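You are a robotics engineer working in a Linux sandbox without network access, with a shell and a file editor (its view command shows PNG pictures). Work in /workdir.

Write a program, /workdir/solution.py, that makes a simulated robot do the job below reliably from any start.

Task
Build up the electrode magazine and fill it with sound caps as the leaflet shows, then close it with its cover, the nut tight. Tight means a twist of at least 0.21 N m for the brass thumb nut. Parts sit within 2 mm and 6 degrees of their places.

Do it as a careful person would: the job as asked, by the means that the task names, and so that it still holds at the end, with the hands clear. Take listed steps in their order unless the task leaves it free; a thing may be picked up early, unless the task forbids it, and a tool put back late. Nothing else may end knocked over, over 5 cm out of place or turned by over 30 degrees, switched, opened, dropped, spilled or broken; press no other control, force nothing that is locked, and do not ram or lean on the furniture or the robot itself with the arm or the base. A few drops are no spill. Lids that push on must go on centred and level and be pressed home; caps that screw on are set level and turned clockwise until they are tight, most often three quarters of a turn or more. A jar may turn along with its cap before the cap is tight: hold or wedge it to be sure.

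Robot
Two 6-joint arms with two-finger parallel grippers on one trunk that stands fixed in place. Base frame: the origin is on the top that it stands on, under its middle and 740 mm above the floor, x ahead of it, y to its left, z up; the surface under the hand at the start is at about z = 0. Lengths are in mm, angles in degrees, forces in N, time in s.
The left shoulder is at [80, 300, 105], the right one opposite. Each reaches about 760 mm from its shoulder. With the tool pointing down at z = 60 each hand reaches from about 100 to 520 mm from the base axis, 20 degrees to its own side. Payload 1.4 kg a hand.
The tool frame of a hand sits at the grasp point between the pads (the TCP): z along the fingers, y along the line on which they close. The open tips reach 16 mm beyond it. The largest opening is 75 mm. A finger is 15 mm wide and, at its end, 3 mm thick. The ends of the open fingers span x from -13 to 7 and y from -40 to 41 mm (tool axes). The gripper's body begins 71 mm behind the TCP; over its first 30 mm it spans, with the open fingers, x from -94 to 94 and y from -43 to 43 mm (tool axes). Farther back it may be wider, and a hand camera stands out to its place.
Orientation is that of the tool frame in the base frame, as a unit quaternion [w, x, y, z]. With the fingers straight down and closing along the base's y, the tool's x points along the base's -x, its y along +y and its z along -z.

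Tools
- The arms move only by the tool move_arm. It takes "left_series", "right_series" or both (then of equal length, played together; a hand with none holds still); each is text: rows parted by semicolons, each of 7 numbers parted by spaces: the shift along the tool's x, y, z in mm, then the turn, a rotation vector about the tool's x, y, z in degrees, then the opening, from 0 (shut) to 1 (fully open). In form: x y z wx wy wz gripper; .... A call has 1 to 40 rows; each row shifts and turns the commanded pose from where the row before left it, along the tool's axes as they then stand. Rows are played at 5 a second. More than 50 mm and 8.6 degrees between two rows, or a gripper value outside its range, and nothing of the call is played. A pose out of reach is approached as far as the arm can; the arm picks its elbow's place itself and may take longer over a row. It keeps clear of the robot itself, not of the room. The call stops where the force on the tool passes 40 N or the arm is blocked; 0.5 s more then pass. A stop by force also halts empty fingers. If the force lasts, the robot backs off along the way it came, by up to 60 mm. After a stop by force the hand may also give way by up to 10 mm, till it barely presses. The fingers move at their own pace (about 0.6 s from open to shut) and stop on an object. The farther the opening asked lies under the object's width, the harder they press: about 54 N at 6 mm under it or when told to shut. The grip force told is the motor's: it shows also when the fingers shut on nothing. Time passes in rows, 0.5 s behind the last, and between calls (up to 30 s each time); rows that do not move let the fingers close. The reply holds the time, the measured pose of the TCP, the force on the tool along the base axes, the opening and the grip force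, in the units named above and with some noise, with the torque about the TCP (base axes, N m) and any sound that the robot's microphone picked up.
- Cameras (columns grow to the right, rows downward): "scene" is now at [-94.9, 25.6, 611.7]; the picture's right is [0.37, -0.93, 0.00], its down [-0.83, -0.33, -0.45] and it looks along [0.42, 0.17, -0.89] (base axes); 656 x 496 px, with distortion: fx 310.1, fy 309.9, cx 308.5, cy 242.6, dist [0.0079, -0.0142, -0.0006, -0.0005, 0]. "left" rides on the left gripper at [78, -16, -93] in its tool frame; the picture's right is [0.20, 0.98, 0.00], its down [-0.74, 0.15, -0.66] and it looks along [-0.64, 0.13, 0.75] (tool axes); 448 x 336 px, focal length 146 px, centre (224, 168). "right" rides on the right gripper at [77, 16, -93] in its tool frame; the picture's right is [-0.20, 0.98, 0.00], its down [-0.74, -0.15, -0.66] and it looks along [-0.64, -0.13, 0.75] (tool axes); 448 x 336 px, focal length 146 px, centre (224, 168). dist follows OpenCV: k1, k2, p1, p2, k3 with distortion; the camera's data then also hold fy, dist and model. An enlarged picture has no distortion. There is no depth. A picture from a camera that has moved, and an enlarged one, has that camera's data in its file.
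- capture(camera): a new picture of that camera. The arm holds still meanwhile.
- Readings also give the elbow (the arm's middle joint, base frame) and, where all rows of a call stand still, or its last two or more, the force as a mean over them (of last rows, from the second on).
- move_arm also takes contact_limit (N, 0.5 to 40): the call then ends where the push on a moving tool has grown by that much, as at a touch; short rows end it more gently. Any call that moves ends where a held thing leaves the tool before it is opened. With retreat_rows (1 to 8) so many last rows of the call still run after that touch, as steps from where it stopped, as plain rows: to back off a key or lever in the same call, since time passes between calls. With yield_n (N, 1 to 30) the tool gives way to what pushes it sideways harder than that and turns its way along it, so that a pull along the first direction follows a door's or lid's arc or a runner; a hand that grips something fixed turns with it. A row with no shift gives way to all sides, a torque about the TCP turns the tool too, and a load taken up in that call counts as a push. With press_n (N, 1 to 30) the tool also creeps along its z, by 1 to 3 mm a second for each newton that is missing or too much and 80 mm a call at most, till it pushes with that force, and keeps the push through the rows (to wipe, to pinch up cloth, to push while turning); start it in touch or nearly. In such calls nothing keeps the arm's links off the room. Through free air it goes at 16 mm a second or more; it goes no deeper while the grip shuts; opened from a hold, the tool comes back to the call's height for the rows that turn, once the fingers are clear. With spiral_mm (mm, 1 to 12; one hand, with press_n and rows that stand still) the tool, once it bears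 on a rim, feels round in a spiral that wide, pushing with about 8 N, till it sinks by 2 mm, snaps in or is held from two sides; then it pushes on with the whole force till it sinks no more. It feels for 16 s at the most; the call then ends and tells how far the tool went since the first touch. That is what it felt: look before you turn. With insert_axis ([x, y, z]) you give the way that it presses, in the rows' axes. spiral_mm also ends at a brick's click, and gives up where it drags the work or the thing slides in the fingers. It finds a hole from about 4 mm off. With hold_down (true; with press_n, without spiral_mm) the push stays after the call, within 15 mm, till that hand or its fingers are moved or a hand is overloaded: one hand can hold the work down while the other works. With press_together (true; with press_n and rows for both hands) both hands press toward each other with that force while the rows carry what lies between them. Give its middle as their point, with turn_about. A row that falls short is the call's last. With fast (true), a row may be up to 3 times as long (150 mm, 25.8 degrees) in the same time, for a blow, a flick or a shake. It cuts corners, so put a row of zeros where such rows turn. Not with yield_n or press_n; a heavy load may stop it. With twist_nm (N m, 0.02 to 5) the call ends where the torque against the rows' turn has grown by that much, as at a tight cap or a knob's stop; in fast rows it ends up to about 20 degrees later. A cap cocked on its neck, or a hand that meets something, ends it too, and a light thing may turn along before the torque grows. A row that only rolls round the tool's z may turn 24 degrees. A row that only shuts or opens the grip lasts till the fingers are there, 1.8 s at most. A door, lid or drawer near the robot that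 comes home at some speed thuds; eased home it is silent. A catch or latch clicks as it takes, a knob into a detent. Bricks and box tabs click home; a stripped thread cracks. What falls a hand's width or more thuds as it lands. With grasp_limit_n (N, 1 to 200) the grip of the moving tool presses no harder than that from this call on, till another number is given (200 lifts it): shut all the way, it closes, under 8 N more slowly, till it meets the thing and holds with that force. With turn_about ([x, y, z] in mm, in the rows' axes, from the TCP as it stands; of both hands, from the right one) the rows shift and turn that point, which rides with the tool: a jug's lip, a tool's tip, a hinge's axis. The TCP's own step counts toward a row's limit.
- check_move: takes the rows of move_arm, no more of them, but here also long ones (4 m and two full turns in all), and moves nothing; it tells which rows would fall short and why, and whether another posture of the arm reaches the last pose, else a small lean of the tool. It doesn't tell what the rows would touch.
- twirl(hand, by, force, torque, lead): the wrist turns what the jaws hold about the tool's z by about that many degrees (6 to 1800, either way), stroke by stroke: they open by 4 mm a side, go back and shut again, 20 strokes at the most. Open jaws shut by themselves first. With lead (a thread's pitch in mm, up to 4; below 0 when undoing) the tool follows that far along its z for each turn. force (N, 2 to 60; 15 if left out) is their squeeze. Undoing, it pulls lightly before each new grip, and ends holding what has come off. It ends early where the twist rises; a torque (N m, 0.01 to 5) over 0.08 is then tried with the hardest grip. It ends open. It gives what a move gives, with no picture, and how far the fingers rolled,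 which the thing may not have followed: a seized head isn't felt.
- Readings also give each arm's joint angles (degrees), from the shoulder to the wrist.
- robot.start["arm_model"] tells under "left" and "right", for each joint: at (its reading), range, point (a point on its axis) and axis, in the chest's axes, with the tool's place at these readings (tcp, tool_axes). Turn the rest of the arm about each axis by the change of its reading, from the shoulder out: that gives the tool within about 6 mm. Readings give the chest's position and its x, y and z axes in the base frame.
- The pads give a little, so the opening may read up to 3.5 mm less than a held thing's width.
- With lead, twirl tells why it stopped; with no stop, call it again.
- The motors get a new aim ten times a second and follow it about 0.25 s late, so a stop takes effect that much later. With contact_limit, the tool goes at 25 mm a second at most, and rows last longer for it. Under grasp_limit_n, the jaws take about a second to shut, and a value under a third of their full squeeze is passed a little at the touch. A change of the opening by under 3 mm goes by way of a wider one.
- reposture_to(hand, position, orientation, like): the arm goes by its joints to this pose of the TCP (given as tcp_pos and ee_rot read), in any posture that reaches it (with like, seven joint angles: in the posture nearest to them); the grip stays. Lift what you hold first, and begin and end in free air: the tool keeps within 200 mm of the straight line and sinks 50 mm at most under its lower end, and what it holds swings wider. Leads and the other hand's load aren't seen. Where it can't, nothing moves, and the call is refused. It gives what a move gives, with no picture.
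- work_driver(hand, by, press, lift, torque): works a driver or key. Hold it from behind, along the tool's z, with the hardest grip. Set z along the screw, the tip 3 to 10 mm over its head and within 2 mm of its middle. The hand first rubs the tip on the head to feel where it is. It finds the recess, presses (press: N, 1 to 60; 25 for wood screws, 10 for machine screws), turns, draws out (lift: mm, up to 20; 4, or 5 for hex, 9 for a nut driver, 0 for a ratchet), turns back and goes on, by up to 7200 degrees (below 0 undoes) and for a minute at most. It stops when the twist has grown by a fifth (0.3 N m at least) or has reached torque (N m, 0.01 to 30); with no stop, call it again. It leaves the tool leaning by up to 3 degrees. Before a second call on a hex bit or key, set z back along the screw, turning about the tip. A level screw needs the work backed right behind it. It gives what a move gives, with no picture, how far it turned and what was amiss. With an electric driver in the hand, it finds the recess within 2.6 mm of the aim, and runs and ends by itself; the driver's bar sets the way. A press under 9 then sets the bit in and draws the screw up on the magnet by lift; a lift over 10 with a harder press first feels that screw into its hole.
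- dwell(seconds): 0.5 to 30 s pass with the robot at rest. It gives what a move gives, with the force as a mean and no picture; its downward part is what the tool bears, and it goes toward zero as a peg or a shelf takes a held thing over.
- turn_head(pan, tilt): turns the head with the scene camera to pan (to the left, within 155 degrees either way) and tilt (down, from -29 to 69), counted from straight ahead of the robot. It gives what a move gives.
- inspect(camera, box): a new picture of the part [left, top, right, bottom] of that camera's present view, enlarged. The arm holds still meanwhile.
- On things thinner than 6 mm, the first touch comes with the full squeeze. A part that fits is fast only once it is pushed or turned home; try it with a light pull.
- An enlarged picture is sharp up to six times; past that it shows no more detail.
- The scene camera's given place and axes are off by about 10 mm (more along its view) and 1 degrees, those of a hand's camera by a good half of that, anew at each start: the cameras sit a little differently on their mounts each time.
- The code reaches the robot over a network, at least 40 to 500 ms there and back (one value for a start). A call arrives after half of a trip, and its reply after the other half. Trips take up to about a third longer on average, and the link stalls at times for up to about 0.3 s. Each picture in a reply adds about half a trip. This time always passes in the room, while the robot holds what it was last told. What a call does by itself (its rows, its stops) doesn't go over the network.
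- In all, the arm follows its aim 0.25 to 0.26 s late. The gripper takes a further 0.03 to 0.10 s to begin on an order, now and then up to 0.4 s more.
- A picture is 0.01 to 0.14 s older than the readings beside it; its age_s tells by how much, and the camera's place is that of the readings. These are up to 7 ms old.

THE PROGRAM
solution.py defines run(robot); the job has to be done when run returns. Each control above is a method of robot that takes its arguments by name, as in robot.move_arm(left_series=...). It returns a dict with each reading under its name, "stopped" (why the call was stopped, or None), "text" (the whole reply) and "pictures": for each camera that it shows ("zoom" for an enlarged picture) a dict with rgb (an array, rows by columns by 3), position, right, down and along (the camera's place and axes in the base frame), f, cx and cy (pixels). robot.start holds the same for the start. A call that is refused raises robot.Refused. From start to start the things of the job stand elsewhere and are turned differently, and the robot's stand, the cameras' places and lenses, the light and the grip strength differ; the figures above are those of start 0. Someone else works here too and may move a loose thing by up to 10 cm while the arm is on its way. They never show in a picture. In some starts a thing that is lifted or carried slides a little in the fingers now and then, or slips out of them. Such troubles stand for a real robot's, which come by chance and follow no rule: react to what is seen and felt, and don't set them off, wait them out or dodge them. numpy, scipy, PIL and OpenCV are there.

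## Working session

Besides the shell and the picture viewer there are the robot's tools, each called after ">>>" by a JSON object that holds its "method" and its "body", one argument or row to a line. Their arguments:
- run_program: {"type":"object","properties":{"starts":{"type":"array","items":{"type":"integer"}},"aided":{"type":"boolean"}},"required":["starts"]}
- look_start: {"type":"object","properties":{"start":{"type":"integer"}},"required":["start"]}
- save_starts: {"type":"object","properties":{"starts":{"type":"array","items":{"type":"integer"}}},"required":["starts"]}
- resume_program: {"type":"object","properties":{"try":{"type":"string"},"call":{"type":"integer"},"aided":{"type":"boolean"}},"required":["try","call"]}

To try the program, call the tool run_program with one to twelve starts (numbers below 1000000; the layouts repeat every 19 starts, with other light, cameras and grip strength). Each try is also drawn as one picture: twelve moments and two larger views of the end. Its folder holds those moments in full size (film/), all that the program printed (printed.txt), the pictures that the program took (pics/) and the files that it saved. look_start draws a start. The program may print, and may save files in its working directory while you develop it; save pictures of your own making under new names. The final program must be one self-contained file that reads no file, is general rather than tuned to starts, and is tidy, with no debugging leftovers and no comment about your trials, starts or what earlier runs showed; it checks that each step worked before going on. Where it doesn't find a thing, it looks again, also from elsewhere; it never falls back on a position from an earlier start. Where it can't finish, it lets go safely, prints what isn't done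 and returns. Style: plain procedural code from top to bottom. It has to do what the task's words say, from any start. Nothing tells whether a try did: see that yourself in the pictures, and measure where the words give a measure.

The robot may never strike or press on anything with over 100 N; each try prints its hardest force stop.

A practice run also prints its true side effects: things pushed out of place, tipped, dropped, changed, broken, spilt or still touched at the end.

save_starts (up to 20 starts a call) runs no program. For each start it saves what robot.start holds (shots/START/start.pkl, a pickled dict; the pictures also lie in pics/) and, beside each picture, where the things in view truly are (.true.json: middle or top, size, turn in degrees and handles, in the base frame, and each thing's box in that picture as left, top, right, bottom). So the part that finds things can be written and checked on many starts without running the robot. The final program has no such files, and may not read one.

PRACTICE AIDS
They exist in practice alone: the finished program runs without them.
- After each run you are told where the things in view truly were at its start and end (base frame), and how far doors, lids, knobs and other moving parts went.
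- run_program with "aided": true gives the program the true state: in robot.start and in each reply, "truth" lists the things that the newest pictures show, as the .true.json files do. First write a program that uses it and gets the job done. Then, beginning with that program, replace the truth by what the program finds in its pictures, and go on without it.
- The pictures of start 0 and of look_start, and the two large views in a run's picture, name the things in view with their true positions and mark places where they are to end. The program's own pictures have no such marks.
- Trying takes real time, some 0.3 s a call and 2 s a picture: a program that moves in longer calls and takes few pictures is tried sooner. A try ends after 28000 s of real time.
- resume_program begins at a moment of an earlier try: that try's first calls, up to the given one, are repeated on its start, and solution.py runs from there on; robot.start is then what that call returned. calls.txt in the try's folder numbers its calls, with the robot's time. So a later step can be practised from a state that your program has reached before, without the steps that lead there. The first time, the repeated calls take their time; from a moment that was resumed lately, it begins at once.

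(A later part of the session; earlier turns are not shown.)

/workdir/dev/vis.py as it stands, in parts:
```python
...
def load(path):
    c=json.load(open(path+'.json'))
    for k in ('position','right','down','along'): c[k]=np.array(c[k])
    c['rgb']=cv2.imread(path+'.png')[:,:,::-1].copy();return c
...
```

```bash
cd /workdir; cat dev/kin.py dev/vis.py; cat tab.py; python3 tab.py
```

```text
import numpy as np, time, pickle
from scipy.spatial.transform import Rotation as Rot
np.set_printoptions(precision=2,suppress=True,linewidth=200)
SIDE={'left':1.,'right':-1.}
def rx(a):
    c,s=np.cos(a),np.sin(a);return np.array([[1,0,0],[0,c,-s],[0,s,c]])
def ry(a):
    c,s=np.cos(a),np.sin(a);return np.array([[c,0,s],[0,1,0],[-s,0,c]])
def rz(a):
    c,s=np.cos(a),np.sin(a);return np.array([[c,-s,0],[s,c,0],[0,0,1]])
LINKS=[(0,0,0),(20,0,0),(0,0,264),(-60,0,245),(0,0,74),(0,0,35.3)]
ROTS=[rz,ry,ry,ry,rx,rz]
AX=[2,1,1,1,0,2]
def chain(h,q):
    p=np.array([60,300*SIDE[h],105.]);R=np.eye(3);P=[];A=[];Rs=[]
    for l,f,k,a in zip(LINKS,ROTS,AX,q):
        p=p+R@np.array(l,float);P.append(p);A.append(R[:,k]);R=R@f(a);Rs.append(R)
    return p+R@np.array([44,0,131.]),R,np.array(P),np.array(A),Rs
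def fk(h,q): return chain(h,q)[:2]
def limits(h):
    return np.radians([[-173,148] if h=='left' else [-148,173],[-88,118],[2,175],[-88,88],[-88,88],[-118,118]])
def ik(h,p,R):
    w=p-R@np.array([44,0,166.3])-np.array([60,300*SIDE[h],105.])
    q1=np.arctan2(w[1],w[0]);M=rz(-q1)@R
    phi=np.arctan2(M[0,2],M[2,2])%(2*np.pi);q5=-np.arcsin(M[1,2]);q6=np.arctan2(M[1,0],M[1,1])
    x=np.hypot(w[0],w[1])-20-74*np.sin(phi);z=w[2]-74*np.cos(phi)
    a,b=264,np.hypot(60,245);c=(x*x+z*z-a*a-b*b)/(2*a*b)
    if abs(c)>1: return None
    e=np.arccos(c);q2=np.arctan2(x,z)-np.arctan2(b*np.sin(e),a+b*np.cos(e));q3=e+np.arctan2(60,245)
    return np.array([q1,q2,q3,phi-q2-q3,q5,q6])
def ok(h,q,m=0):
    L=limits(h);return q is not None and np.all(q>L[:,0]+np.radians(m)) and np.all(q<L[:,1]-np.radians(m))
def joints(r,h):
    a=np.radians(np.array(r[h+'_joint angles'])[[0,1,3,4,5,6]]);a[4]-=np.pi/2
    if h=='left': a[[0,4,5]]*=-1
    return a
def pose(r,h):
    q=r[h+'_ee_rot']
    return np.array(r[h+'_tcp_pos'],float),Rot.from_quat([q[1],q[2],q[3],q[0]]).as_matrix()
def quat(R):
    q=Rot.from_matrix(R).as_quat();return [float(q[3]),float(q[0]),float(q[1]),float(q[2])]
DOWN=np.diag([-1.,1,-1])
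def orient(yaw,tilt=0,roll=0):
    return rz(np.radians(yaw))@ry(-np.radians(tilt))@rx(np.radians(roll))@DOWN
def row(p0,R0,p1,R1,g):
    return ' '.join('%.4f'%v for v in [*(R0.T@(p1-p0)),*np.degrees(Rot.from_matrix(R0.T@R1).as_rotvec()),g])
def jrows(h,q0,q1,g,step=35):
    for n in range(1,200):
        P=[fk(h,q0+(q1-q0)*k/n) for k in range(n+1)]
        if all(np.linalg.norm(a[0]-b[0])<step and np.degrees(Rot.from_matrix(a[1].T@b[1]).magnitude())<8.3 for a,b in zip(P,P[1:])): break
    return [row(*a,*b,g) for a,b in zip(P,P[1:])]
def project(c,X):
    d=np.asarray(X,float)-c['position'];z=d@c['along']
    return np.stack([c['cx']+c['f']*(d@c['right'])/z,c['cy']+c['f']*(d@c['down'])/z],-1)
import cv2,json
from scipy.optimize import least_squares
from scipy import ndimage as ndi
def load(path):
    c=json.load(open(path+'.json'))
    for k in ('position','right','down','along'): c[k]=np.array(c[k])
    c['rgb']=cv2.imread(path+'.png')[:,:,::-1].copy();return c
def camR(c):
    M=np.stack([c['right'],c['down'],c['along']],1);u,_,v=np.linalg.svd(M);return u@v
def moved(c,x):
    R=Rot.from_rotvec(x[3:6]).as_matrix()@camR(c)
    return dict(c,position=c['position']+x[:3],right=R[:,0],down=R[:,1],along=R[:,2])
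def ray(c,uv):
    uv=np.asarray(uv,float)
    return c['along']+((uv[...,:1]-c['cx'])*c['right']+(uv[...,1:]-c['cy'])*c['down'])/c['f']
def onplane(c,uv,z):
    d=ray(c,uv);return c['position']+d*((z-c['position'][2])/d[...,2:])
def circle(c,r,n=48):
    a=np.arange(n)*2*np.pi/n;N=np.stack([np.cos(a),np.sin(a),0*a],1);return np.asarray(c)+r*N,N
def sample(img,uv):
    s=uv.shape[:-1];m=uv.reshape(-1,uv.shape[-2],2).astype(np.float32)
    return cv2.remap(img,m,None,cv2.INTER_LINEAR,borderMode=cv2.BORDER_REPLICATE).reshape(s+img.shape[2:])
def find_edges(img,uv,n,reach,sign=0):
    t=np.arange(-reach-1,reach+1.01,.5)
    p=sample(img,uv[:,None]+t[None,:,None]*n[:,None])
    g=p[:,2:]-p[:,:-2];t=t[1:-1]
    if g.ndim==3: g=np.linalg.norm(g,axis=2)
    else: g=np.abs(g) if np.all(sign==0) else g*np.reshape(sign,(-1,1))
    k=g[:,1:-1].argmax(1)+1;i=np.arange(len(g));a,b,c=g[i,k-1],g[i,k],g[i,k+1]
    return t[k]+.5*np.clip(.5*(a-c)/np.minimum(a-2*b+c,-1e-6),-1,1),b
def normals2d(c,X,N):
    T=np.cross([0,0,1],N);uv=project(c,X);t=project(c,X+.1*T)-uv;n=np.stack([t[:,1],-t[:,0]],1);n/=np.linalg.norm(n,axis=1)[:,None]
    return uv,n*np.sign(((project(c,X+.1*N)-uv)*n).sum(1))[:,None]
def draw(c,curves,path,scale=2):
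    im=cv2.resize(c['rgb'][:,:,::-1],None,fx=scale,fy=scale,interpolation=cv2.INTER_CUBIC)
    for X in curves:
        for u,v in (project(c,X) if X.shape[-1]==3 else X): cv2.circle(im,(int((u+.5)*scale*16-8),int((v+.5)*scale*16-8)),14,(0,255,0),-1,cv2.LINE_AA,4)
    cv2.imwrite(path,im)
import json,pickle,numpy as np
short={'black cap carrier':'CAR','red end stop':'RED','domed copper cap':'cu','pointed silver cap':'ag','clear magazine cover':'COV','brass thumb nut':'NUT','burnt welding cap':'burnt','blue cap tray':'TRAY','leaflet':'LEAF'}
def things(i):
    T={}
    for c in ('scene','left','right'):
        for t in json.load(open(f'/workdir/shots/{i}/pics/000_{c}.true.json'))['things']:
            T[(t['name'],tuple(t['centre']))]=t
    return list(T.values())
if __name__=='__main__':
  for i in range(19):
    s=pickle.load(open(f'/workdir/shots/{i}/start.pkl','rb'))
    print('==',i,'L',s['left_tcp_pos'],'R',s['right_tcp_pos'],s['head pan, tilt'],s['pictures']['scene']['position'],s['pictures']['scene']['f'],s['pictures']['left']['f'])
    print('  '+'; '.join(f"{short.get(t['name'],t['name'])} {int(t['centre'][0])},{int(t['centre'][1])},{int(t['centre'][2])}"+(f" y{int(t['yaw'])}" if t['name'] in('black cap carrier','leaflet','blue cap tray') or t['tilt'] else '')+(f" TILT{t['tilt']}" if t['tilt'] else '') for t in sorted(things(i),key=lambda t:t['name'])))
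== 0 L [396.2, 291.8, 116.6] R [390.3, -219.1, 122.8] [21.5, 63.0] [-94.9  25.6 611.7] 310.1 146.3
  CAR 268,371,13 y29; NUT 579,62,9; burnt 245,-37,14; COV 456,516,8; cu 287,-188,11; cu 107,170,11; cu 408,-144,11; cu 429,-94,11; cu 173,-89,15; cu 166,108,11; LEAF 601,-249,133 y-149; ag 177,-177,16; ag 417,-4,12; ag 363,258,12; ag 494,117,12; RED 271,10,11
== 1 L [400.0, 291.9, 112.7] R [400.8, -292.5, 122.0] [-7.7, 54.8] [-79.8 -10.9 622.5] 288.4 146.3
  CAR 241,49,13 y-177; TRAY 275,-425,5 y-90; NUT 150,-258,9; burnt 299,-353,14; burnt 251,-449,14; COV 317,264,8; cu 117,-147,11; cu 474,-221,11; cu 344,-595,11; cu 436,-306,11; cu 425,-208,11; cu 413,-258,11; ag 207,-603,12; ag 299,-588,12; ag 184,-303,8 y-168 TILT90; RED 394,-143,11
== 2 L [399.3, 291.9, 115.7] R [187.7, -628.7, 116.1] [-16.9, 55.6] [-83.5 -23.2 621.4] 348.1 146.3
  CAR 179,-5,13 y3; TRAY 325,-475,5 y-90; NUT 393,-93,9; burnt 301,-499,14; COV 269,183,8; cu 470,-399,11; cu 472,-356,11; cu 391,-492,15; cu 510,-457,11; cu 281,-647,11; cu 334,-460,15; ag 198,-126,12; ag 385,-629,12; ag 460,-573,12; ag 449,-206,12; RED 161,-404,11
== 3 L [398.5, 292.8, 114.7] R [187.5, -629.2, 116.0] [-11.0, 61.1] [-88.6 -13.9 614.1] 309.0 146.3
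  CAR 228,52,13 y-48; TRAY 279,-441,5 y-89; NUT 474,-241,9; burnt 255,-465,14; COV 339,268,8; cu 64,-123,11; cu 412,-266,11; cu 211,-400,15; cu 426,-327,11; cu 223,-586,11; cu 165,-303,11; ag 305,-526,16; ag 191,-442,16; ag 418,-188,12; ag 463,-513,12; RED 118,-160,11
== 4 L [400.6, 292.3, 117.2] R [184.0, -525.3, 122.9] [-8.8, 58.8] [-85.1 -11.6 617. ] 356.2 146.3
  CAR 154,-177,13 y-53; NUT 547,-29,9; COV 271,182,8; cu 768,-151,11; cu 512,-109,11; cu 546,-301,15; cu 235,-273,11; cu 277,-210,11; cu 325,-322,11; LEAF 654,219,133 y-45; ag 652,-79,12; ag 680,-453,12; ag 527,-483,12; ag 280,-264,12; RED 543,-406,15; vacuum flask 375,530,127
== 5 L [399.4, 292.8, 114.7] R [187.2, -628.9, 116.5] [-15.4, 65.7] [-96.4 -17.5 608.5] 289.1 146.3
  CAR 168,-23,13 y-68; TRAY 305,-479,5 y-82; NUT 471,9,9; burnt 284,-507,14; burnt 319,-405,14; COV 292,218,8; cu 183,-209,11; cu 326,-550,15; cu 483,-376,11; cu 256,-470,15; cu 504,-133,11; ag 248,-398,16; ag 445,-434,12; ag 184,-658,12; ag 429,-319,12; RED 488,-274,11
== 6 L [400.2, 292.2, 114.7] R [400.3, -292.0, 122.4] [0.4, 60.3] [-8.410e+01  5.000e-01  6.113e+02] 344.5 146.3
  CAR 154,-169,13 y-7; TRAY 566,-318,5 y-45; NUT 564,-66,9; burnt 532,-250,14; COV 142,145,8; cu 614,-107,11; cu 315,-336,11; cu 425,-421,11; cu 650,-161,11; cu 511,-383,15; cu 473,-40,11; ag 484,-88,12; ag 384,-304,12; ag 538,-323,16; ag 668,-346,16; RED 684,-238,11
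== 7 L [399.9, 292.9, 114.9] R [398.5, -292.8, 122.5] [2.7, 56.9] [-81.8   3.7 619.6] 329.0 146.3
  CAR 113,148,13 y-132; TRAY 566,-318,5 y-45; NUT 520,-5,9; burnt 532,-250,14; COV 360,109,8; cu 266,-342,11; cu 498,-92,11; cu 707,-422,11; cu 231,-148,11; cu 536,-382,15; cu 363,-300,11; ag 646,-167,12; ag 457,-266,12 y30 TILT66; ag 287,-65,12; ag 623,-349,16; RED 555,-108,11
== 8 L [400.2, 292.2, 106.4] R [400.6, -293.1, 122.7] [-20.7, 61.8] [-92.8 -25.4 613.3] 338.5 146.3
  CAR 195,8,13 y4; TRAY 337,-489,5 y-86; NUT 507,-107,9; burnt 356,-416,14; burnt 314,-515,14; COV 452,173,8; cu 474,-193,11; cu 499,-248,11; cu 155,-453,11; cu 210,-277,11; cu 363,-556,15; ag 396,-452,16; ag 159,-558,12; ag 314,-117,12; ag 458,-362,8 y-54 TILT90; RED 439,-196,11
== 9 L [399.4, 292.4, 117.3] R [308.4, -293.0, 124.7] [10.5, 54.9] [-80.5  14.7 622.4] 315.4 146.3
  CAR 536,278,13 y-123; TRAY 212,-35,5 y-135; NUT 418,21,9; COV 754,378,8; cu 183,195,11; cu 544,113,11; cu 464,-43,11; cu 392,-63,11; cu 219,237,11; cu 260,91,8 y-32 TILT90; hand brush 297,-524,39; ag 167,-98,16; ag 123,-141,12; ag 99,131,12; ag 339,-126,12; RED 136,178,11
== 10 L [398.4, 292.8, 114.7] R [400.9, -292.0, 122.4] [10.7, 55.0] [-80.6  15.1 622.3] 364.7 146.3
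  CAR 357,370,13 y37; NUT 495,234,9; burnt 280,-2,14; COV 745,452,8; cu 72,-151,11; cu 438,43,11; cu 204,-129,15; cu 554,99,11; cu 401,-120,11; cu 484,71,11; hand brush 297,-524,39; ag 232,259,12; ag 296,277,12; ag 332,27,12; ag 192,42,16; RED 378,5,11
== 11 L [399.3, 292.6, 111.3] R [400.1, -292.3, 127.0] [25.9, 54.8] [-87.2  35.4 622.5] 353.6 146.3
  CAR 414,357,13 y42; NUT 596,90,9; COV 629,413,8; cu 280,210,11; cu 445,8,11; cu 414,-68,11; cu 104,50,11; cu 259,261,11; cu 519,9,11; hand brush 297,-524,39; LEAF 652,-80,133 y-128; ag 127,170,12; ag 250,111,12; ag 187,69,16; ag 380,-103,12; RED 455,-54,11
== 12 L [400.2, 291.6, 115.5] R [398.5, -293.3, 122.8] [9.4, 59.6] [-86.2  12.1 616. ] 340.0 146.3
  CAR 604,200,13 y-20; NUT 264,255,9; burnt 302,-2,14; COV 711,391,8; cu 467,69,8 y-138 TILT90; cu 311,-212,11; cu 178,250,11; cu 235,215,11; cu 182,156,11; cu 238,-164,15; hand brush 297,-524,39; ag -19,-78,12; ag 252,-53,16; ag 511,-25,12; ag 407,-73,12; RED 497,72,11
== 13 L [398.5, 292.9, 114.6] R [399.1, -292.9, 122.1] [-9.5, 60.7] [-87.9 -12.1 614.5] 336.2 146.3
  CAR 139,-34,13 y-175; TRAY 319,-495,5 y-90; NUT 436,27,9; burnt 344,-423,14; burnt 295,-519,14; COV 232,203,8; cu 492,-364,11; cu 468,-228,11; cu 296,-677,11; cu 293,-423,15; cu 435,-349,11; cu 484,-278,11; LEAF 648,-143,133 y-96; ag 326,-585,16; ag 229,-523,16; ag 483,-325,12
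== 14 L [399.2, 292.1, 117.3] R [307.2, -293.5, 124.9] [5.1, 59.3] [-85.1   6.6 616.4] 357.3 146.3
  CAR 377,326,13 y53; TRAY 177,-71,5 y-135; NUT 365,-45,9; burnt 245,-37,14; COV 672,332,8; cu 172,-169,15; cu 309,-207,11; cu 285,-258,11; cu 267,-195,11; cu 12,-146,11; cu 153,-13,15; ag 142,104,12; ag 461,178,12; ag 239,27,12; ag 502,94,12; RED 315,-133,11
== 15 L [399.6, 291.2, 115.5] R [400.3, -291.4, 122.6] [8.9, 52.8] [-77.6  12.9 625.4] 313.6 146.3
  CAR 380,367,13 y94; NUT 471,229,9; burnt 245,-37,14; COV 717,379,8; cu 218,-115,15; cu 209,178,11; cu 368,-53,11; cu 433,-92,11; cu 414,-6,11; cu 292,-17,11; hand brush 262,-559,39; ag 262,254,12; ag 336,-98,8 y-143 TILT90; ag 293,-153,12; ag 243,-218,12; RED 147,-144,15
== 16 L [307.5, 292.2, 127.2] R [399.6, -292.4, 122.5] [-5.3, 60.6] [-87.   -6.8 614.7] 313.9 146.3
  CAR 146,-147,13 y136; TRAY 566,-318,5 y-45; NUT 407,7,9; burnt 532,-250,14; burnt 566,-352,14; COV 238,126,8; cu 567,-82,11; cu 486,-351,15; cu 547,-44,11; cu 478,-514,11; cu 525,-96,11; ag 295,-347,12; ag 419,-281,12; ag 719,-181,12; ag 673,-207,12; RED 413,-369,11
== 17 L [399.2, 292.8, 117.0] R [307.4, -292.8, 124.6] [8.4, 55.2] [-80.4  11.7 622. ] 364.4 146.3
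  CAR 520,212,13 y-40; TRAY 177,-71,5 y-135; NUT 452,9,9; burnt 245,-37,14; COV 688,326,8; cu 131,229,11; cu 199,156,11; cu 410,-36,11; cu 311,-26,8 y145 TILT90; cu 382,-81,11; cu 136,-25,15; ag 214,-67,16; ag 178,120,12; ag 224,-129,16; ag 247,-235,12; RED 304,-187,11
== 18 L [398.4, 292.3, 113.5] R [387.9, -217.3, 128.4] [16.3, 55.2] [-82.8  22.7 621.9] 337.4 146.3
  CAR 415,375,13 y-13; NUT 476,30,9; burnt 280,-2,14; COV 621,233,8; cu 277,83,11; cu 327,-32,15; cu 120,1,15; cu 444,-1,11; cu 169,-93,15; cu 460,-78,11; LEAF 587,-227,133 y-153; ag 92,58,12; ag 343,14,12; ag 383,-99,12; ag 316,-130,12; RED 178,18,15
```

View /workdir/start0/pics/000_scene.png

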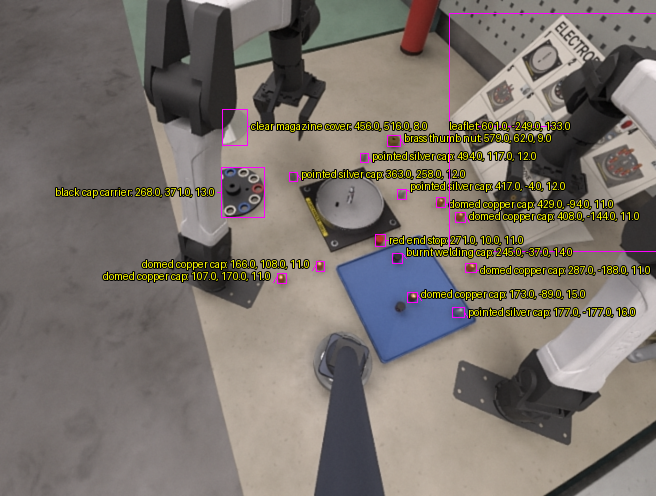

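```bash
cd /workdir; cat t9.py t3.py t7.py t4.py; cat dev/exp3.py; ls pics | head -80; ls runs/008_start1 runs/008_start1/pics | head -60
```

```text
exec(open('dev/kin.py').read());exec(open('dev/vis.py').read());exec(open('t4.py').read().split("if __name__")[0].split("\n",1)[1])
L=pickle.load(open('runs/007_start1/log.pkl','rb'));g,Cs=pickle.load(open('housing.pkl','rb'))
D=[d for d in pickle.load(open('cal1.pkl','rb')) if d['h']=='right'];h='right'
for d in D: d['k']=0;d['C']=np.r_[d['C'],8]
for i,c in zip((20,22,24,26,28),Cs[1:6]):
    l=L[i];C=np.array([266.8,-190.7,15]);Z=rz(np.pi-g[2])
    D.append(dict(h=h,k=1,q=joints(l['r'],h),pose=pose(l['r'],h),given=(l['zoom']['position'],camR(l['zoom'])),true=(Z@(c['position']-[g[0],g[1],0])+[C[0],C[1],0],Z@camR(c)),e=np.zeros(6),C=C))
for d in D: d['q']=.5*(d['q']+ik(h,*d['pose']));d['t']=grav(h,d['q'])
for d in D[::3]+D[-5:]:
    p,R=d['pose'];Q=d['true'][1]@d['given'][1].T
    print(np.degrees(d['q']).round(),'given-nominal',(d['given'][0]-p-R@[77.3,16,-93.7]),'tcp err',d['true'][0]+Q@(p-d['given'][0])-p,np.degrees(Rot.from_matrix(Q).as_rotvec()))
mp=np.array([77.3,16,-93.7]);mR=Rot.from_rotvec(np.radians([-29.51,-36.23,96.8])).as_matrix()
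for opts in ('os','osT','osTc','osTcR','osTcL','osTcRL'):
    def res(x,full=False):
        out=[]
        for d in D:
            q=d['q']+np.radians(x[:6]+('c' in opts)*x[18:24]*d['t']+x[24:30]*np.tanh(d['e']/.002))
            p,R,P,A,Rs=chain(h,q)
            if 'L' in opts: p=p+Rs[1][:,2]*x[36]+Rs[2][:,2]*x[37]+Rs[3][:,2]*x[38]
            cp=p+R@(mp+x[6:9]);cR=R@Rot.from_rotvec(np.radians(x[9:12])).as_matrix()@mR
            B=Rot.from_rotvec(np.radians(x[33:36]*('R' in opts))).as_matrix();b=np.array([60,300*SIDE[h],0]);cp=B@(cp-b)+b+x[30:33]*('T' in opts);cR=B@cR
            C=d['C'];y=x[12+3*d['k']:];Z=rz(np.radians(y[2]));tp=Z@(d['true'][0]-C)+C+[y[0],y[1],0];tR=Z@d['true'][1]
            out.append(np.r_[cR@tR.T@(C-tp)+cp-C,3*np.degrees(Rot.from_matrix(cR@tR.T).as_rotvec())])
        out=np.array(out)
        if full: return out
        return np.r_[(out/np.array([.3+.5*d['k'] for d in D])[:,None]).ravel(),x[:6]/3,x[6:9]/4,x[9:12]/.6,x[12:15]/.3,x[15:18]/1,x[18:24]/.3,x[24:30]/.3,x[30:33]/20,x[33:36],x[36:39]/5]
    o=least_squares(res,np.zeros(39));r=res(o.x,True);x=o.x
    print(opts,'cost %.0f'%o.cost,'rms',np.sqrt((r[:26]**2).mean(0))/[1,1,1,3,3,3],np.sqrt((r[26:]**2).mean(0))/[1,1,1,3,3,3],'\n    off',x[:6],'mount',x[6:12],'H',x[15:18],'c',x[18:24],'s',x[24:30],'B',x[30:36],'L',x[36:])
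exec(open('dev/kin.py').read());exec(open('dev/vis.py').read())
def ortho(c,C,half,z,res=1.):
    g=np.arange(-half,half,res);X=np.stack(np.broadcast_arrays(C[0]+g[None,:],C[1]+g[:,None],z),-1)
    return sample(c['rgb'].astype(np.float32),project(c,X)),g
def ring_peaks(c,C,z=8):
    o,g=ortho(c,C,120,z);v=np.log(o.max(2)+15)
    yy,xx=np.mgrid[-17:18,-17:18];r=np.hypot(xx,yy)
    k=np.exp(-.5*((r-11.2)/1.2)**2);k/=k.sum();k2=np.exp(-.5*((r-15)/1.)**2)+.7*np.exp(-.5*((r-8.3)/.8)**2);k-=k2/k2.sum()
    s=cv2.filter2D(v,-1,k);m=(s==ndi.maximum_filter(s,19));i,j=np.nonzero(m);o_=np.argsort(-s[i,j])[:14]
    red=(o[...,0]-o[...,1])/(o.sum(2)+30);red=cv2.filter2D(red,-1,np.maximum(k,0))
    return np.array([[C[0]+g[b],C[1]+g[a],z] for a,b in zip(i[o_],j[o_])]),s[i,j][o_],red[i,j][o_]
def rings(C,yaw,z=8):
    a=yaw+np.arange(11)*2*np.pi/11;return np.stack([C[0]+58*np.cos(a),C[1]+58*np.sin(a),z+0*a],1)
def refine(c,H,reaches=(4,2,1.5)):
    img=cv2.GaussianBlur(c['rgb'].astype(np.float32).max(2),(0,0),.7)
    X=[];N=[];S=[]
    for h in H:
        for r,s in ((12.8,-1),(9.7,1)):
            a,b=circle(h,r,24);X.append(a);N.append(b);S+=[s]*24
    X=np.vstack(X);N=np.vstack(N);S=np.array(S)
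    for reach in reaches:
        uv,n=normals2d(c,X,N);d,s=find_edges(img,uv,n,reach,S);E=uv+d[:,None]*n
        m=(s>5)&(uv.min(1)>3)&(uv[:,0]<img.shape[1]-4)&(uv[:,1]<img.shape[0]-4)
        f=lambda x:((project(moved(c,x),X[m])-E[m])*n[m]).sum(1)-x[6]*S[m]
        o=least_squares(f,np.zeros(7),loss='cauchy',f_scale=.3,x_scale=[1,1,1,.005,.005,.005,1]);c=moved(c,o.x)
    return c,np.median(np.abs(o.fun)),m.mean()
if __name__=='__main__':
  for st,C,yaw in ((1,[241,49],-177),(3,[228,52],-48)):
    log=pickle.load(open(f'runs/006_start{st}/log.pkl','rb'));H=rings(C,np.radians(yaw-90));out=[]
    for k,l in enumerate(log):
        c=l['zoom'];P,s,red=ring_peaks(c,C)
        best=None
        for i in range(len(P)):
            for j in range(11):
                sh=P[i]-H[j]
                if np.linalg.norm(sh)>45: continue
                D=np.linalg.norm(P[:,None]-(H+sh)[None],axis=2);sc=(np.exp(-(D.min(1)/9)**2)*s).sum()
                if best is None or sc>best[0]: best=(sc,D)
        D=best[1];m=D.min(1)<12;uv=project(c,P[m]);Hm=H[D.argmin(1)[m]]
        o=least_squares(lambda x:np.r_[(project(moved(c,x),Hm)-uv).ravel(),x[3:]*5],np.zeros(6),loss='cauchy',f_scale=2)
        c2,e,fr=refine(moved(c,o.x),H)
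        w=np.degrees(Rot.from_matrix(camR(c2)@camR(c).T).as_rotvec())
        if st==1 and k%2==0: print(l['h'],m.sum(),'%.2f %.2f'%(e,fr),c2['position']-c['position'],w)
        if e<.3 and fr>.7: out.append(dict(h=l['h'],q=joints(l['r2'],l['h']),pose=pose(l['r2'],l['h']),given=(c['position'],camR(c)),true=(c2['position'],camR(c2)),e=l['q']-joints(l['r2'],l['h']),C=C))
    print(len(out));pickle.dump(out,open(f'cal{st}.pkl','wb'))
exec(open('t6.py').read().split("if __name__=='__main__':\n  print([v")[0])
c7=moved(load('runs/003_start1/pics/007_zoom'),pickle.load(open('scenefix.pkl','rb')))
V=[c7]+[dict(v,position=v['position']+[13,4,0]) for v in V]
names='x y yaw a0 a1 b zp wu wv wr wz ro zr ri zf zt pinr pinz rt l0 l1 lb'.split()
g0=np.array([268,-191,np.pi,-87,89,94.5,8,73.5,80.5,7,8.5,76,31,73,23,75,32,34,3,77,87,54.])
def W(g,P):
    return np.asarray(P,float)@rz(g[2]).T+[g[0],g[1],0]
def pts(g):
    G=dict(zip(names,g));return dict(A=[-G['wu'],-G['wv'],G['wz']],B=[-G['wu'],G['wv'],G['wz']],C=[G['wu'],G['wv'],G['wz']],D=[G['wu'],-G['wv'],G['wz']],T=[0,0,G['zt']],P=[G['pinr'],0,G['pinz']])
obs=[dict(A=(91,124),B=(401,85),C=(495,339),D=(148,388),T=(303,149),P=(307,255)),
 dict(B=(126,215),D=(383,46),T=(233,182),P=(242,103)),dict(B=(126,52),C=(366,40),D=(301,245),A=(153,258),P=(287,184)),dict(D=(430,61),T=(247,247),P=(253,154)),dict(B=(62,128),C=(345,12),T=(253,242),P=(288,173)),dict(C=(110,218),B=(266,265),A=(344,66),T=(172,187),P=(146,146)),
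 dict(T=(248,180)),dict(T=(311,270),P=(373,183)),dict(P=(291,90)),dict(T=(293,315),P=(387,133)),dict(T=(104,202),P=(40,97))]
grp=[0,1,2,3,4,5,1,2,3,4,5]
def cams(x): return [moved(v,x[6*k:6*k+6]*([1,1,1,.01,.01,.01])) for v,k in zip(V,grp)]
n=len(g0)
def prior(x): return np.r_[(x[:n]-g0)/np.r_[5,5,.1,[3]*(n-3)]*.3,x[n:n+6]/.1,x[n+6:]/np.tile([5,5,5,1,1,1],5)]
def f(x):
    P=pts(x[:n]);return np.r_[np.concatenate([project(c,W(x,P[k]))-uv for c,o in zip(cams(x[n:]),obs) for k,uv in o.items()]),prior(x)]
o=least_squares(f,np.r_[g0,np.zeros(36)],loss='soft_l1');x=o.x;print(dict(zip(names,x.round(2).tolist())));print(x[n:].reshape(-1,6))
def curves(g,c):
    G=dict(zip(names,g));e=(c['position']-[g[0],g[1],0])@rz(g[2]);out=[]
    def circ(C,r,m,sel=None):
        X,N=circle(C,r,m);T=np.cross([0,0,1],N)
        if sel is not None:
            k=sel*(((E-75*N)*N).sum(1)/np.linalg.norm((E-75*N)[:,:2],axis=1))>.15;X,T=X[k],T[k]
        out.append((X,T))
    def line(a,b,m):
        a,b=np.array(a,float),np.array(b,float);out.append((a+np.linspace(.06,.94,m)[:,None]*(b-a),np.tile((b-a)/np.linalg.norm(b-a),(m,1))))
    E=c['E']
    for k in 'ABCD': circ(pts(g)[k],G['wr'],16)
    K=[(G['a0'],-G['b']),(G['a1'],-G['b']),(G['a1'],G['b']),(G['a0'],G['b'])];K0=[(-88,-95),(88,-95),(88,95),(-88,95)]
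    for i in range(4):
        a,b=K[i],K[(i+1)%4];m=(np.array(K0[i])+K0[(i+1)%4])/2;z=0 if (E[:2]-m)@m>0 else G['zp'];line([*a,z],[*b,z],30)
    line([G['l0'],-G['lb'],G['zp']],[G['l0'],G['lb'],G['zp']],12);line([G['l1'],-G['lb'],G['zp']],[G['l1'],G['lb'],G['zp']],12)
    for s in (-1,1): line([G['l0'],s*G['lb'],G['zp']],[G['l1'],s*G['lb'],G['zp']],4)
    circ([0,0,G['zr']],G['ro'],90);circ([0,0,G['zf']],G['ri'],90,-1);circ([0,0,G['zp']],G['ro'],60,1);circ([0,0,G['zt']],G['rt'],16)
    return W(g,np.vstack([o[0] for o in out])),np.vstack([o[1] for o in out])@rz(g[2]).T
if __name__=='__main__':
  C=cams(x[n:])
  for c,v in zip(C,V): v['E']=(c['position']-[x[0],x[1],0])@rz(x[2])
  for reach in (5,4,3,2,2):
    C=cams(x[n:]);M=[]
    for c in C:
        X,T=curves(x[:n],c);uv=project(c,X);t=project(c,X+.1*T)-uv;nn=np.stack([t[:,1],-t[:,0]],1);nn/=np.linalg.norm(nn,axis=1)[:,None]
        d,s=find_edges(cv2.GaussianBlur(c['rgb'].astype(np.float32),(0,0),.7),uv,nn,reach)
        m=(s>8)&(uv.min(1)>3)&(uv[:,0]<c['rgb'].shape[1]-4)&(uv[:,1]<c['rgb'].shape[0]-4);M.append((m,uv+d[:,None]*nn,nn))
    def f2(x):
        return np.r_[np.concatenate([((project(c,curves(x[:n],c)[0])-E)*nn).sum(1)[m] for c,(m,E,nn) in zip(cams(x[n:]),M)]),prior(x),f(x)[:-len(x)]*.5]
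    o=least_squares(f2,x,loss='cauchy',f_scale=.6,max_nfev=8);x=o.x;print(np.median(np.abs(o.fun)))
  print(dict(zip(names,x.round(2).tolist())));print(x[n:].reshape(-1,6))
  C=cams(x[n:]);pickle.dump((x[:n],C),open('housing.pkl','wb'))
  for k in (0,2,4,9): draw(C[k],[curves(x[:n],C[k])[0]],f'pics/h{k}.png',2 if k else 1.37)
exec(open('dev/kin.py').read());exec(open('dev/vis.py').read())
MASS=[(1,(0,0,132),1.47),(2,(-50,0,120),.98),(3,(-20,0,60),.47),(4,(0,0,30),.4),(5,(0,0,50),.7)]
def grav(h,q):
    p,R,P,A,Rs=chain(h,q);t=np.zeros(6)
    for k,c,m in MASS:
        X=P[k]+Rs[k]@np.array(c,float)
        t[:k+1]+=(np.cross(X-P[:k+1],[0,0,-9.81*m])*A[:k+1]).sum(1)/1000
    return t
if __name__=='__main__':
 for st in (1,3):
  D=pickle.load(open(f'cal{st}.pkl','rb'))
  for d in D:
    d['q']=.5*(d['q']+ik(d['h'],*d['pose']));d['t']=grav(d['h'],d['q'])
  for h in ('right','left'):
    E=[d for d in D if d['h']==h]
    ms=[]
    for d in E:
        p,R=fk(h,d['q']);ms.append((R.T@(d['given'][0]-p),Rot.from_matrix(R.T@d['given'][1])))
    mp=np.mean([m[0] for m in ms],0);mR=Rot.concatenate([m[1] for m in ms]).mean().as_matrix()
    print(st,h,'mount',mp,np.std([m[0] for m in ms],0),np.degrees(Rot.from_matrix(mR).as_rotvec()))
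    for opts in ('o','oc','ocb','ocs','oce','ocB','ocbe'):
        def res(x,full=False):
            out=[]
            for d in E:
                q=d['q']+np.radians(x[:6]+('c' in opts)*x[15:21]*d['t']+('b' in opts)*x[21:27]*np.tanh(d['t']/.05)+('s' in opts)*x[21:27]*np.sign(d['e'])+('e' in opts)*x[33:39]*np.degrees(d['e']))
                p,R=fk(h,q);cp=p+R@(mp+x[6:9]);cR=R@Rot.from_rotvec(np.radians(x[9:12])).as_matrix()@mR
                if 'B' in opts:
                    B=Rot.from_rotvec(np.radians(x[30:33])).as_matrix();b=np.array([60,300*SIDE[h],0]);cp=B@(cp-b)+b+x[27:30];cR=B@cR
                C=np.r_[d['C'],8];Z=rz(np.radians(x[14]));tp=Z@(d['true'][0]-C)+C+[x[12],x[13],0];tR=Z@d['true'][1]
                # error seen at the target, and the turn
                out.append(np.r_[cR@tR.T@(C-tp)+cp-C,3*np.degrees(Rot.from_matrix(cR@tR.T).as_rotvec())])
            out=np.array(out)
            if full: return out
            return np.r_[out.ravel()/.3,x[:6]/3,x[6:9]/4,x[9:12]/.6,x[12:15]/.3,x[15:21]/2,x[21:27]/1,x[27:30]/4,x[30:33],x[33:39]]
        o=least_squares(res,np.zeros(39));r=res(o.x,True);x=o.x
        print(' ',opts,'rms',r.std(0)/[1,1,1,3,3,3],'off',x[:6],'mount',x[6:12],*(['c',x[15:21]] if 'c' in opts else []),*(['b',x[21:27]] if set('bs')&set(opts) else []),*(['B',x[27:33]] if 'B' in opts else []),*(['e',x[33:39]] if 'e' in opts else []))
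def run(robot):
    log=[];state={}
    def strip(r): return {k:v for k,v in r.items() if k!='pictures'}
    def go(qs,g=1):
        rr={h:jrows(h,state[h],q,g) for h,q in qs.items()};n=max(map(len,rr.values()))+2
        r=robot.move_arm(**{h+'_series':';'.join(v+['0 0 0 0 0 0 %f'%g]*(n-len(v))) for h,v in rr.items()})
        state.update(qs)
        if r['stopped'] or max(np.abs(np.degrees(q-joints(r,h))).max() for h,q in qs.items())>4: print('BAD',r['text'])
        return r
    def tuck(h,az):
        a=np.radians(az*SIDE[h]);q=ik(h,np.array([60+165,300*SIDE[h],125.]),orient(0));q[0]=a;return q
    def survey(r,tag,pans):
        for pan in pans:
            robot.turn_head(pan=pan,tilt=55)
            c=robot.capture(camera='scene');full=c['pictures']['scene'];tiles=[]
            log.append(dict(tag=tag,r=strip(r),truth=c['truth'],full=full,tiles=tiles,pan=pan))
            G=np.array([[x,y,0] for x in range(-60,820,20) for y in range(-720,600,20) if y*pan>=0 and min(np.hypot(x-60,y-300),np.hypot(x-60,y+300))<760 and np.hypot(x,y)<900])
            uv=project(full,G);uv=uv[(uv.min(1)>0)&(uv[:,0]<656)&(uv[:,1]<496)];lo,hi=uv.min(0),uv.max(0)
            n=np.ceil((hi-lo)/[200,148]).astype(int)
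            for i in range(n[0]):
                for j in range(n[1]):
                    m=lo+(hi-lo)*(np.array([i,j])+.5)/n
                    if not np.any(np.all(np.abs(uv-m)<(hi-lo)/n/2,axis=1)): continue
                    m=np.clip(m,[112,85],[656-112,496-85])
                    tiles.append(robot.inspect(camera='scene',box=[int(m[0]-112),int(m[1]-85),int(m[0]+112),int(m[1]+85)])['pictures']['zoom'])
    r=robot.start
    for h in SIDE: state[h]=ik(h,*pose(r,h))
    go({h:tuck(h,np.degrees(state[h][0])*SIDE[h]) for h in SIDE})
    r=go({h:tuck(h,0) for h in SIDE});survey(r,'az0',(25,-25))
    r=go({h:tuck(h,100) for h in SIDE});survey(r,'az100',(-25,25))
    T=[t for t in robot.start['truth'] if 'carrier' in t['name']][0]
    if abs(T['centre'][0]-241)<1:
        h='right';go({h:tuck(h,0)});robot.turn_head(pan=0,tilt=50)
        p=np.array([300,20,260.]);y=np.array([-80,0,620])-p;y/=np.linalg.norm(y);z=np.array([0,1.,0]);z-=y*(z@y);z/=np.linalg.norm(z)
        for R,g in ((np.stack([np.cross(y,z),y,z],1),0),(np.stack([np.cross(y,z),y,z],1),1),(np.stack([-y,np.cross(z,-y),z],1),1),(np.stack([-y,np.cross(z,-y),z],1),.2)):
            q=ik(h,p,R)
            if not ok(h,q): print('no',q);continue
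            r=go({h:q},g);s=robot.capture(camera='scene')['pictures']['scene'];pp,RR=pose(r,h)
            for c,w in (([-20,0,-110],130),([-10,0,-20],60)):
                u,v=project(s,pp+RR@np.array(c));log.append(dict(tag='side',r=strip(r),zoom=robot.inspect(camera='scene',box=[int(u-w),int(v-w*.76),int(u+w),int(v+w*.76)])['pictures']['zoom']))
    pickle.dump(log,open('log.pkl','wb'))
a.png
b.png
c.png
h0.png
h2.png
h4.png
h9.png
sheet0.png
sheet1.png
sheet2.png
sheet3.png
sheet4.png
runs/008_start1:
calls.txt
film
film.png
log.pkl
pics
printed.txt
solution.py

runs/008_start1/pics:
000_left.json
000_left.png
000_right.json
000_right.png
000_scene.json
000_scene.png
005_scene.json
005_scene.png
006_zoom.json
006_zoom.png
007_zoom.json
007_zoom.png
008_zoom.json
008_zoom.png
009_zoom.json
009_zoom.png
010_zoom.json
010_zoom.png
011_zoom.json
011_zoom.png
014_scene.json
014_scene.png
015_zoom.json
015_zoom.png
016_zoom.json
016_zoom.png
017_zoom.json
017_zoom.png
018_zoom.json
018_zoom.png
019_zoom.json
019_zoom.png
020_zoom.json
020_zoom.png
024_scene.json
024_scene.png
025_zoom.json
025_zoom.png
026_zoom.json
026_zoom.png
027_zoom.json
027_zoom.png
028_zoom.json
028_zoom.png
029_zoom.json
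029_zoom.png
030_zoom.json
030_zoom.png
033_scene.json
033_scene.png
```

```bash
cd /workdir; cat sheet.py; python3 - <<'E'
import pickle,cv2,numpy as np
L=pickle.load(open('runs/007_start1/log.pkl','rb'))
print([ (i,list(l.keys())) for i,l in enumerate(L)][28:])
ims=[]
for i in (30,31,32,33):
    ims+= [L[i]['full']['rgb'],L[i]['zoom']['rgb']] if 'full' in L[i] else [L[i]['zoom']['rgb']]
ims+=[L[0]['zoom']['rgb'],L[1]['zoom']['rgb'],L[16]['zoom']['rgb'],L[17]['zoom']['rgb']]
while len(ims)%4: ims.append(0*ims[0])
cv2.imwrite('pics/a.png',np.vstack([np.hstack(ims[i:i+4]) for i in range(0,len(ims),4)])[:,:,::-1])
E
```

```text
import sys,numpy as np
from PIL import Image,ImageDraw
def sheet(files,out,cols=2,scale=1.0):
    ims=[Image.open(f).convert('RGB') for f in files]
    w=int(max(i.width for i in ims)*scale);h=int(max(i.height for i in ims)*scale)
    rows=(len(ims)+cols-1)//cols
    S=Image.new('RGB',(w*cols,h*rows))
    for k,(i,f) in enumerate(zip(ims,files)):
        i=i.resize((int(i.width*scale),int(i.height*scale)),Image.LANCZOS)
        ImageDraw.Draw(i).text((3,3),'/'.join(f.split('/')[-3:]).replace('pics/',''),fill=(255,255,0))
        S.paste(i,((k%cols)*w,(k//cols)*h))
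    S.save(out)
if __name__=='__main__':
    sheet(sys.argv[4:],sys.argv[1],int(sys.argv[2]),float(sys.argv[3]))
[(28, ['tag', 'cam', 'r', 'full', 'zoom']), (29, ['tag', 'cam', 'r', 'full', 'zoom']), (30, ['tag', 'cam', 'r', 'full', 'zoom']), (31, ['tag', 'cam', 'r', 'full', 'zoom']), (32, ['tag', 'cam', 'r', 'full', 'zoom']), (33, ['tag', 'cam', 'r', 'full', 'zoom']), (34, ['tag', 'cam', 'r', 'full', 'zoom']), (35, ['tag', 'cam', 'r', 'full', 'zoom'])]
```

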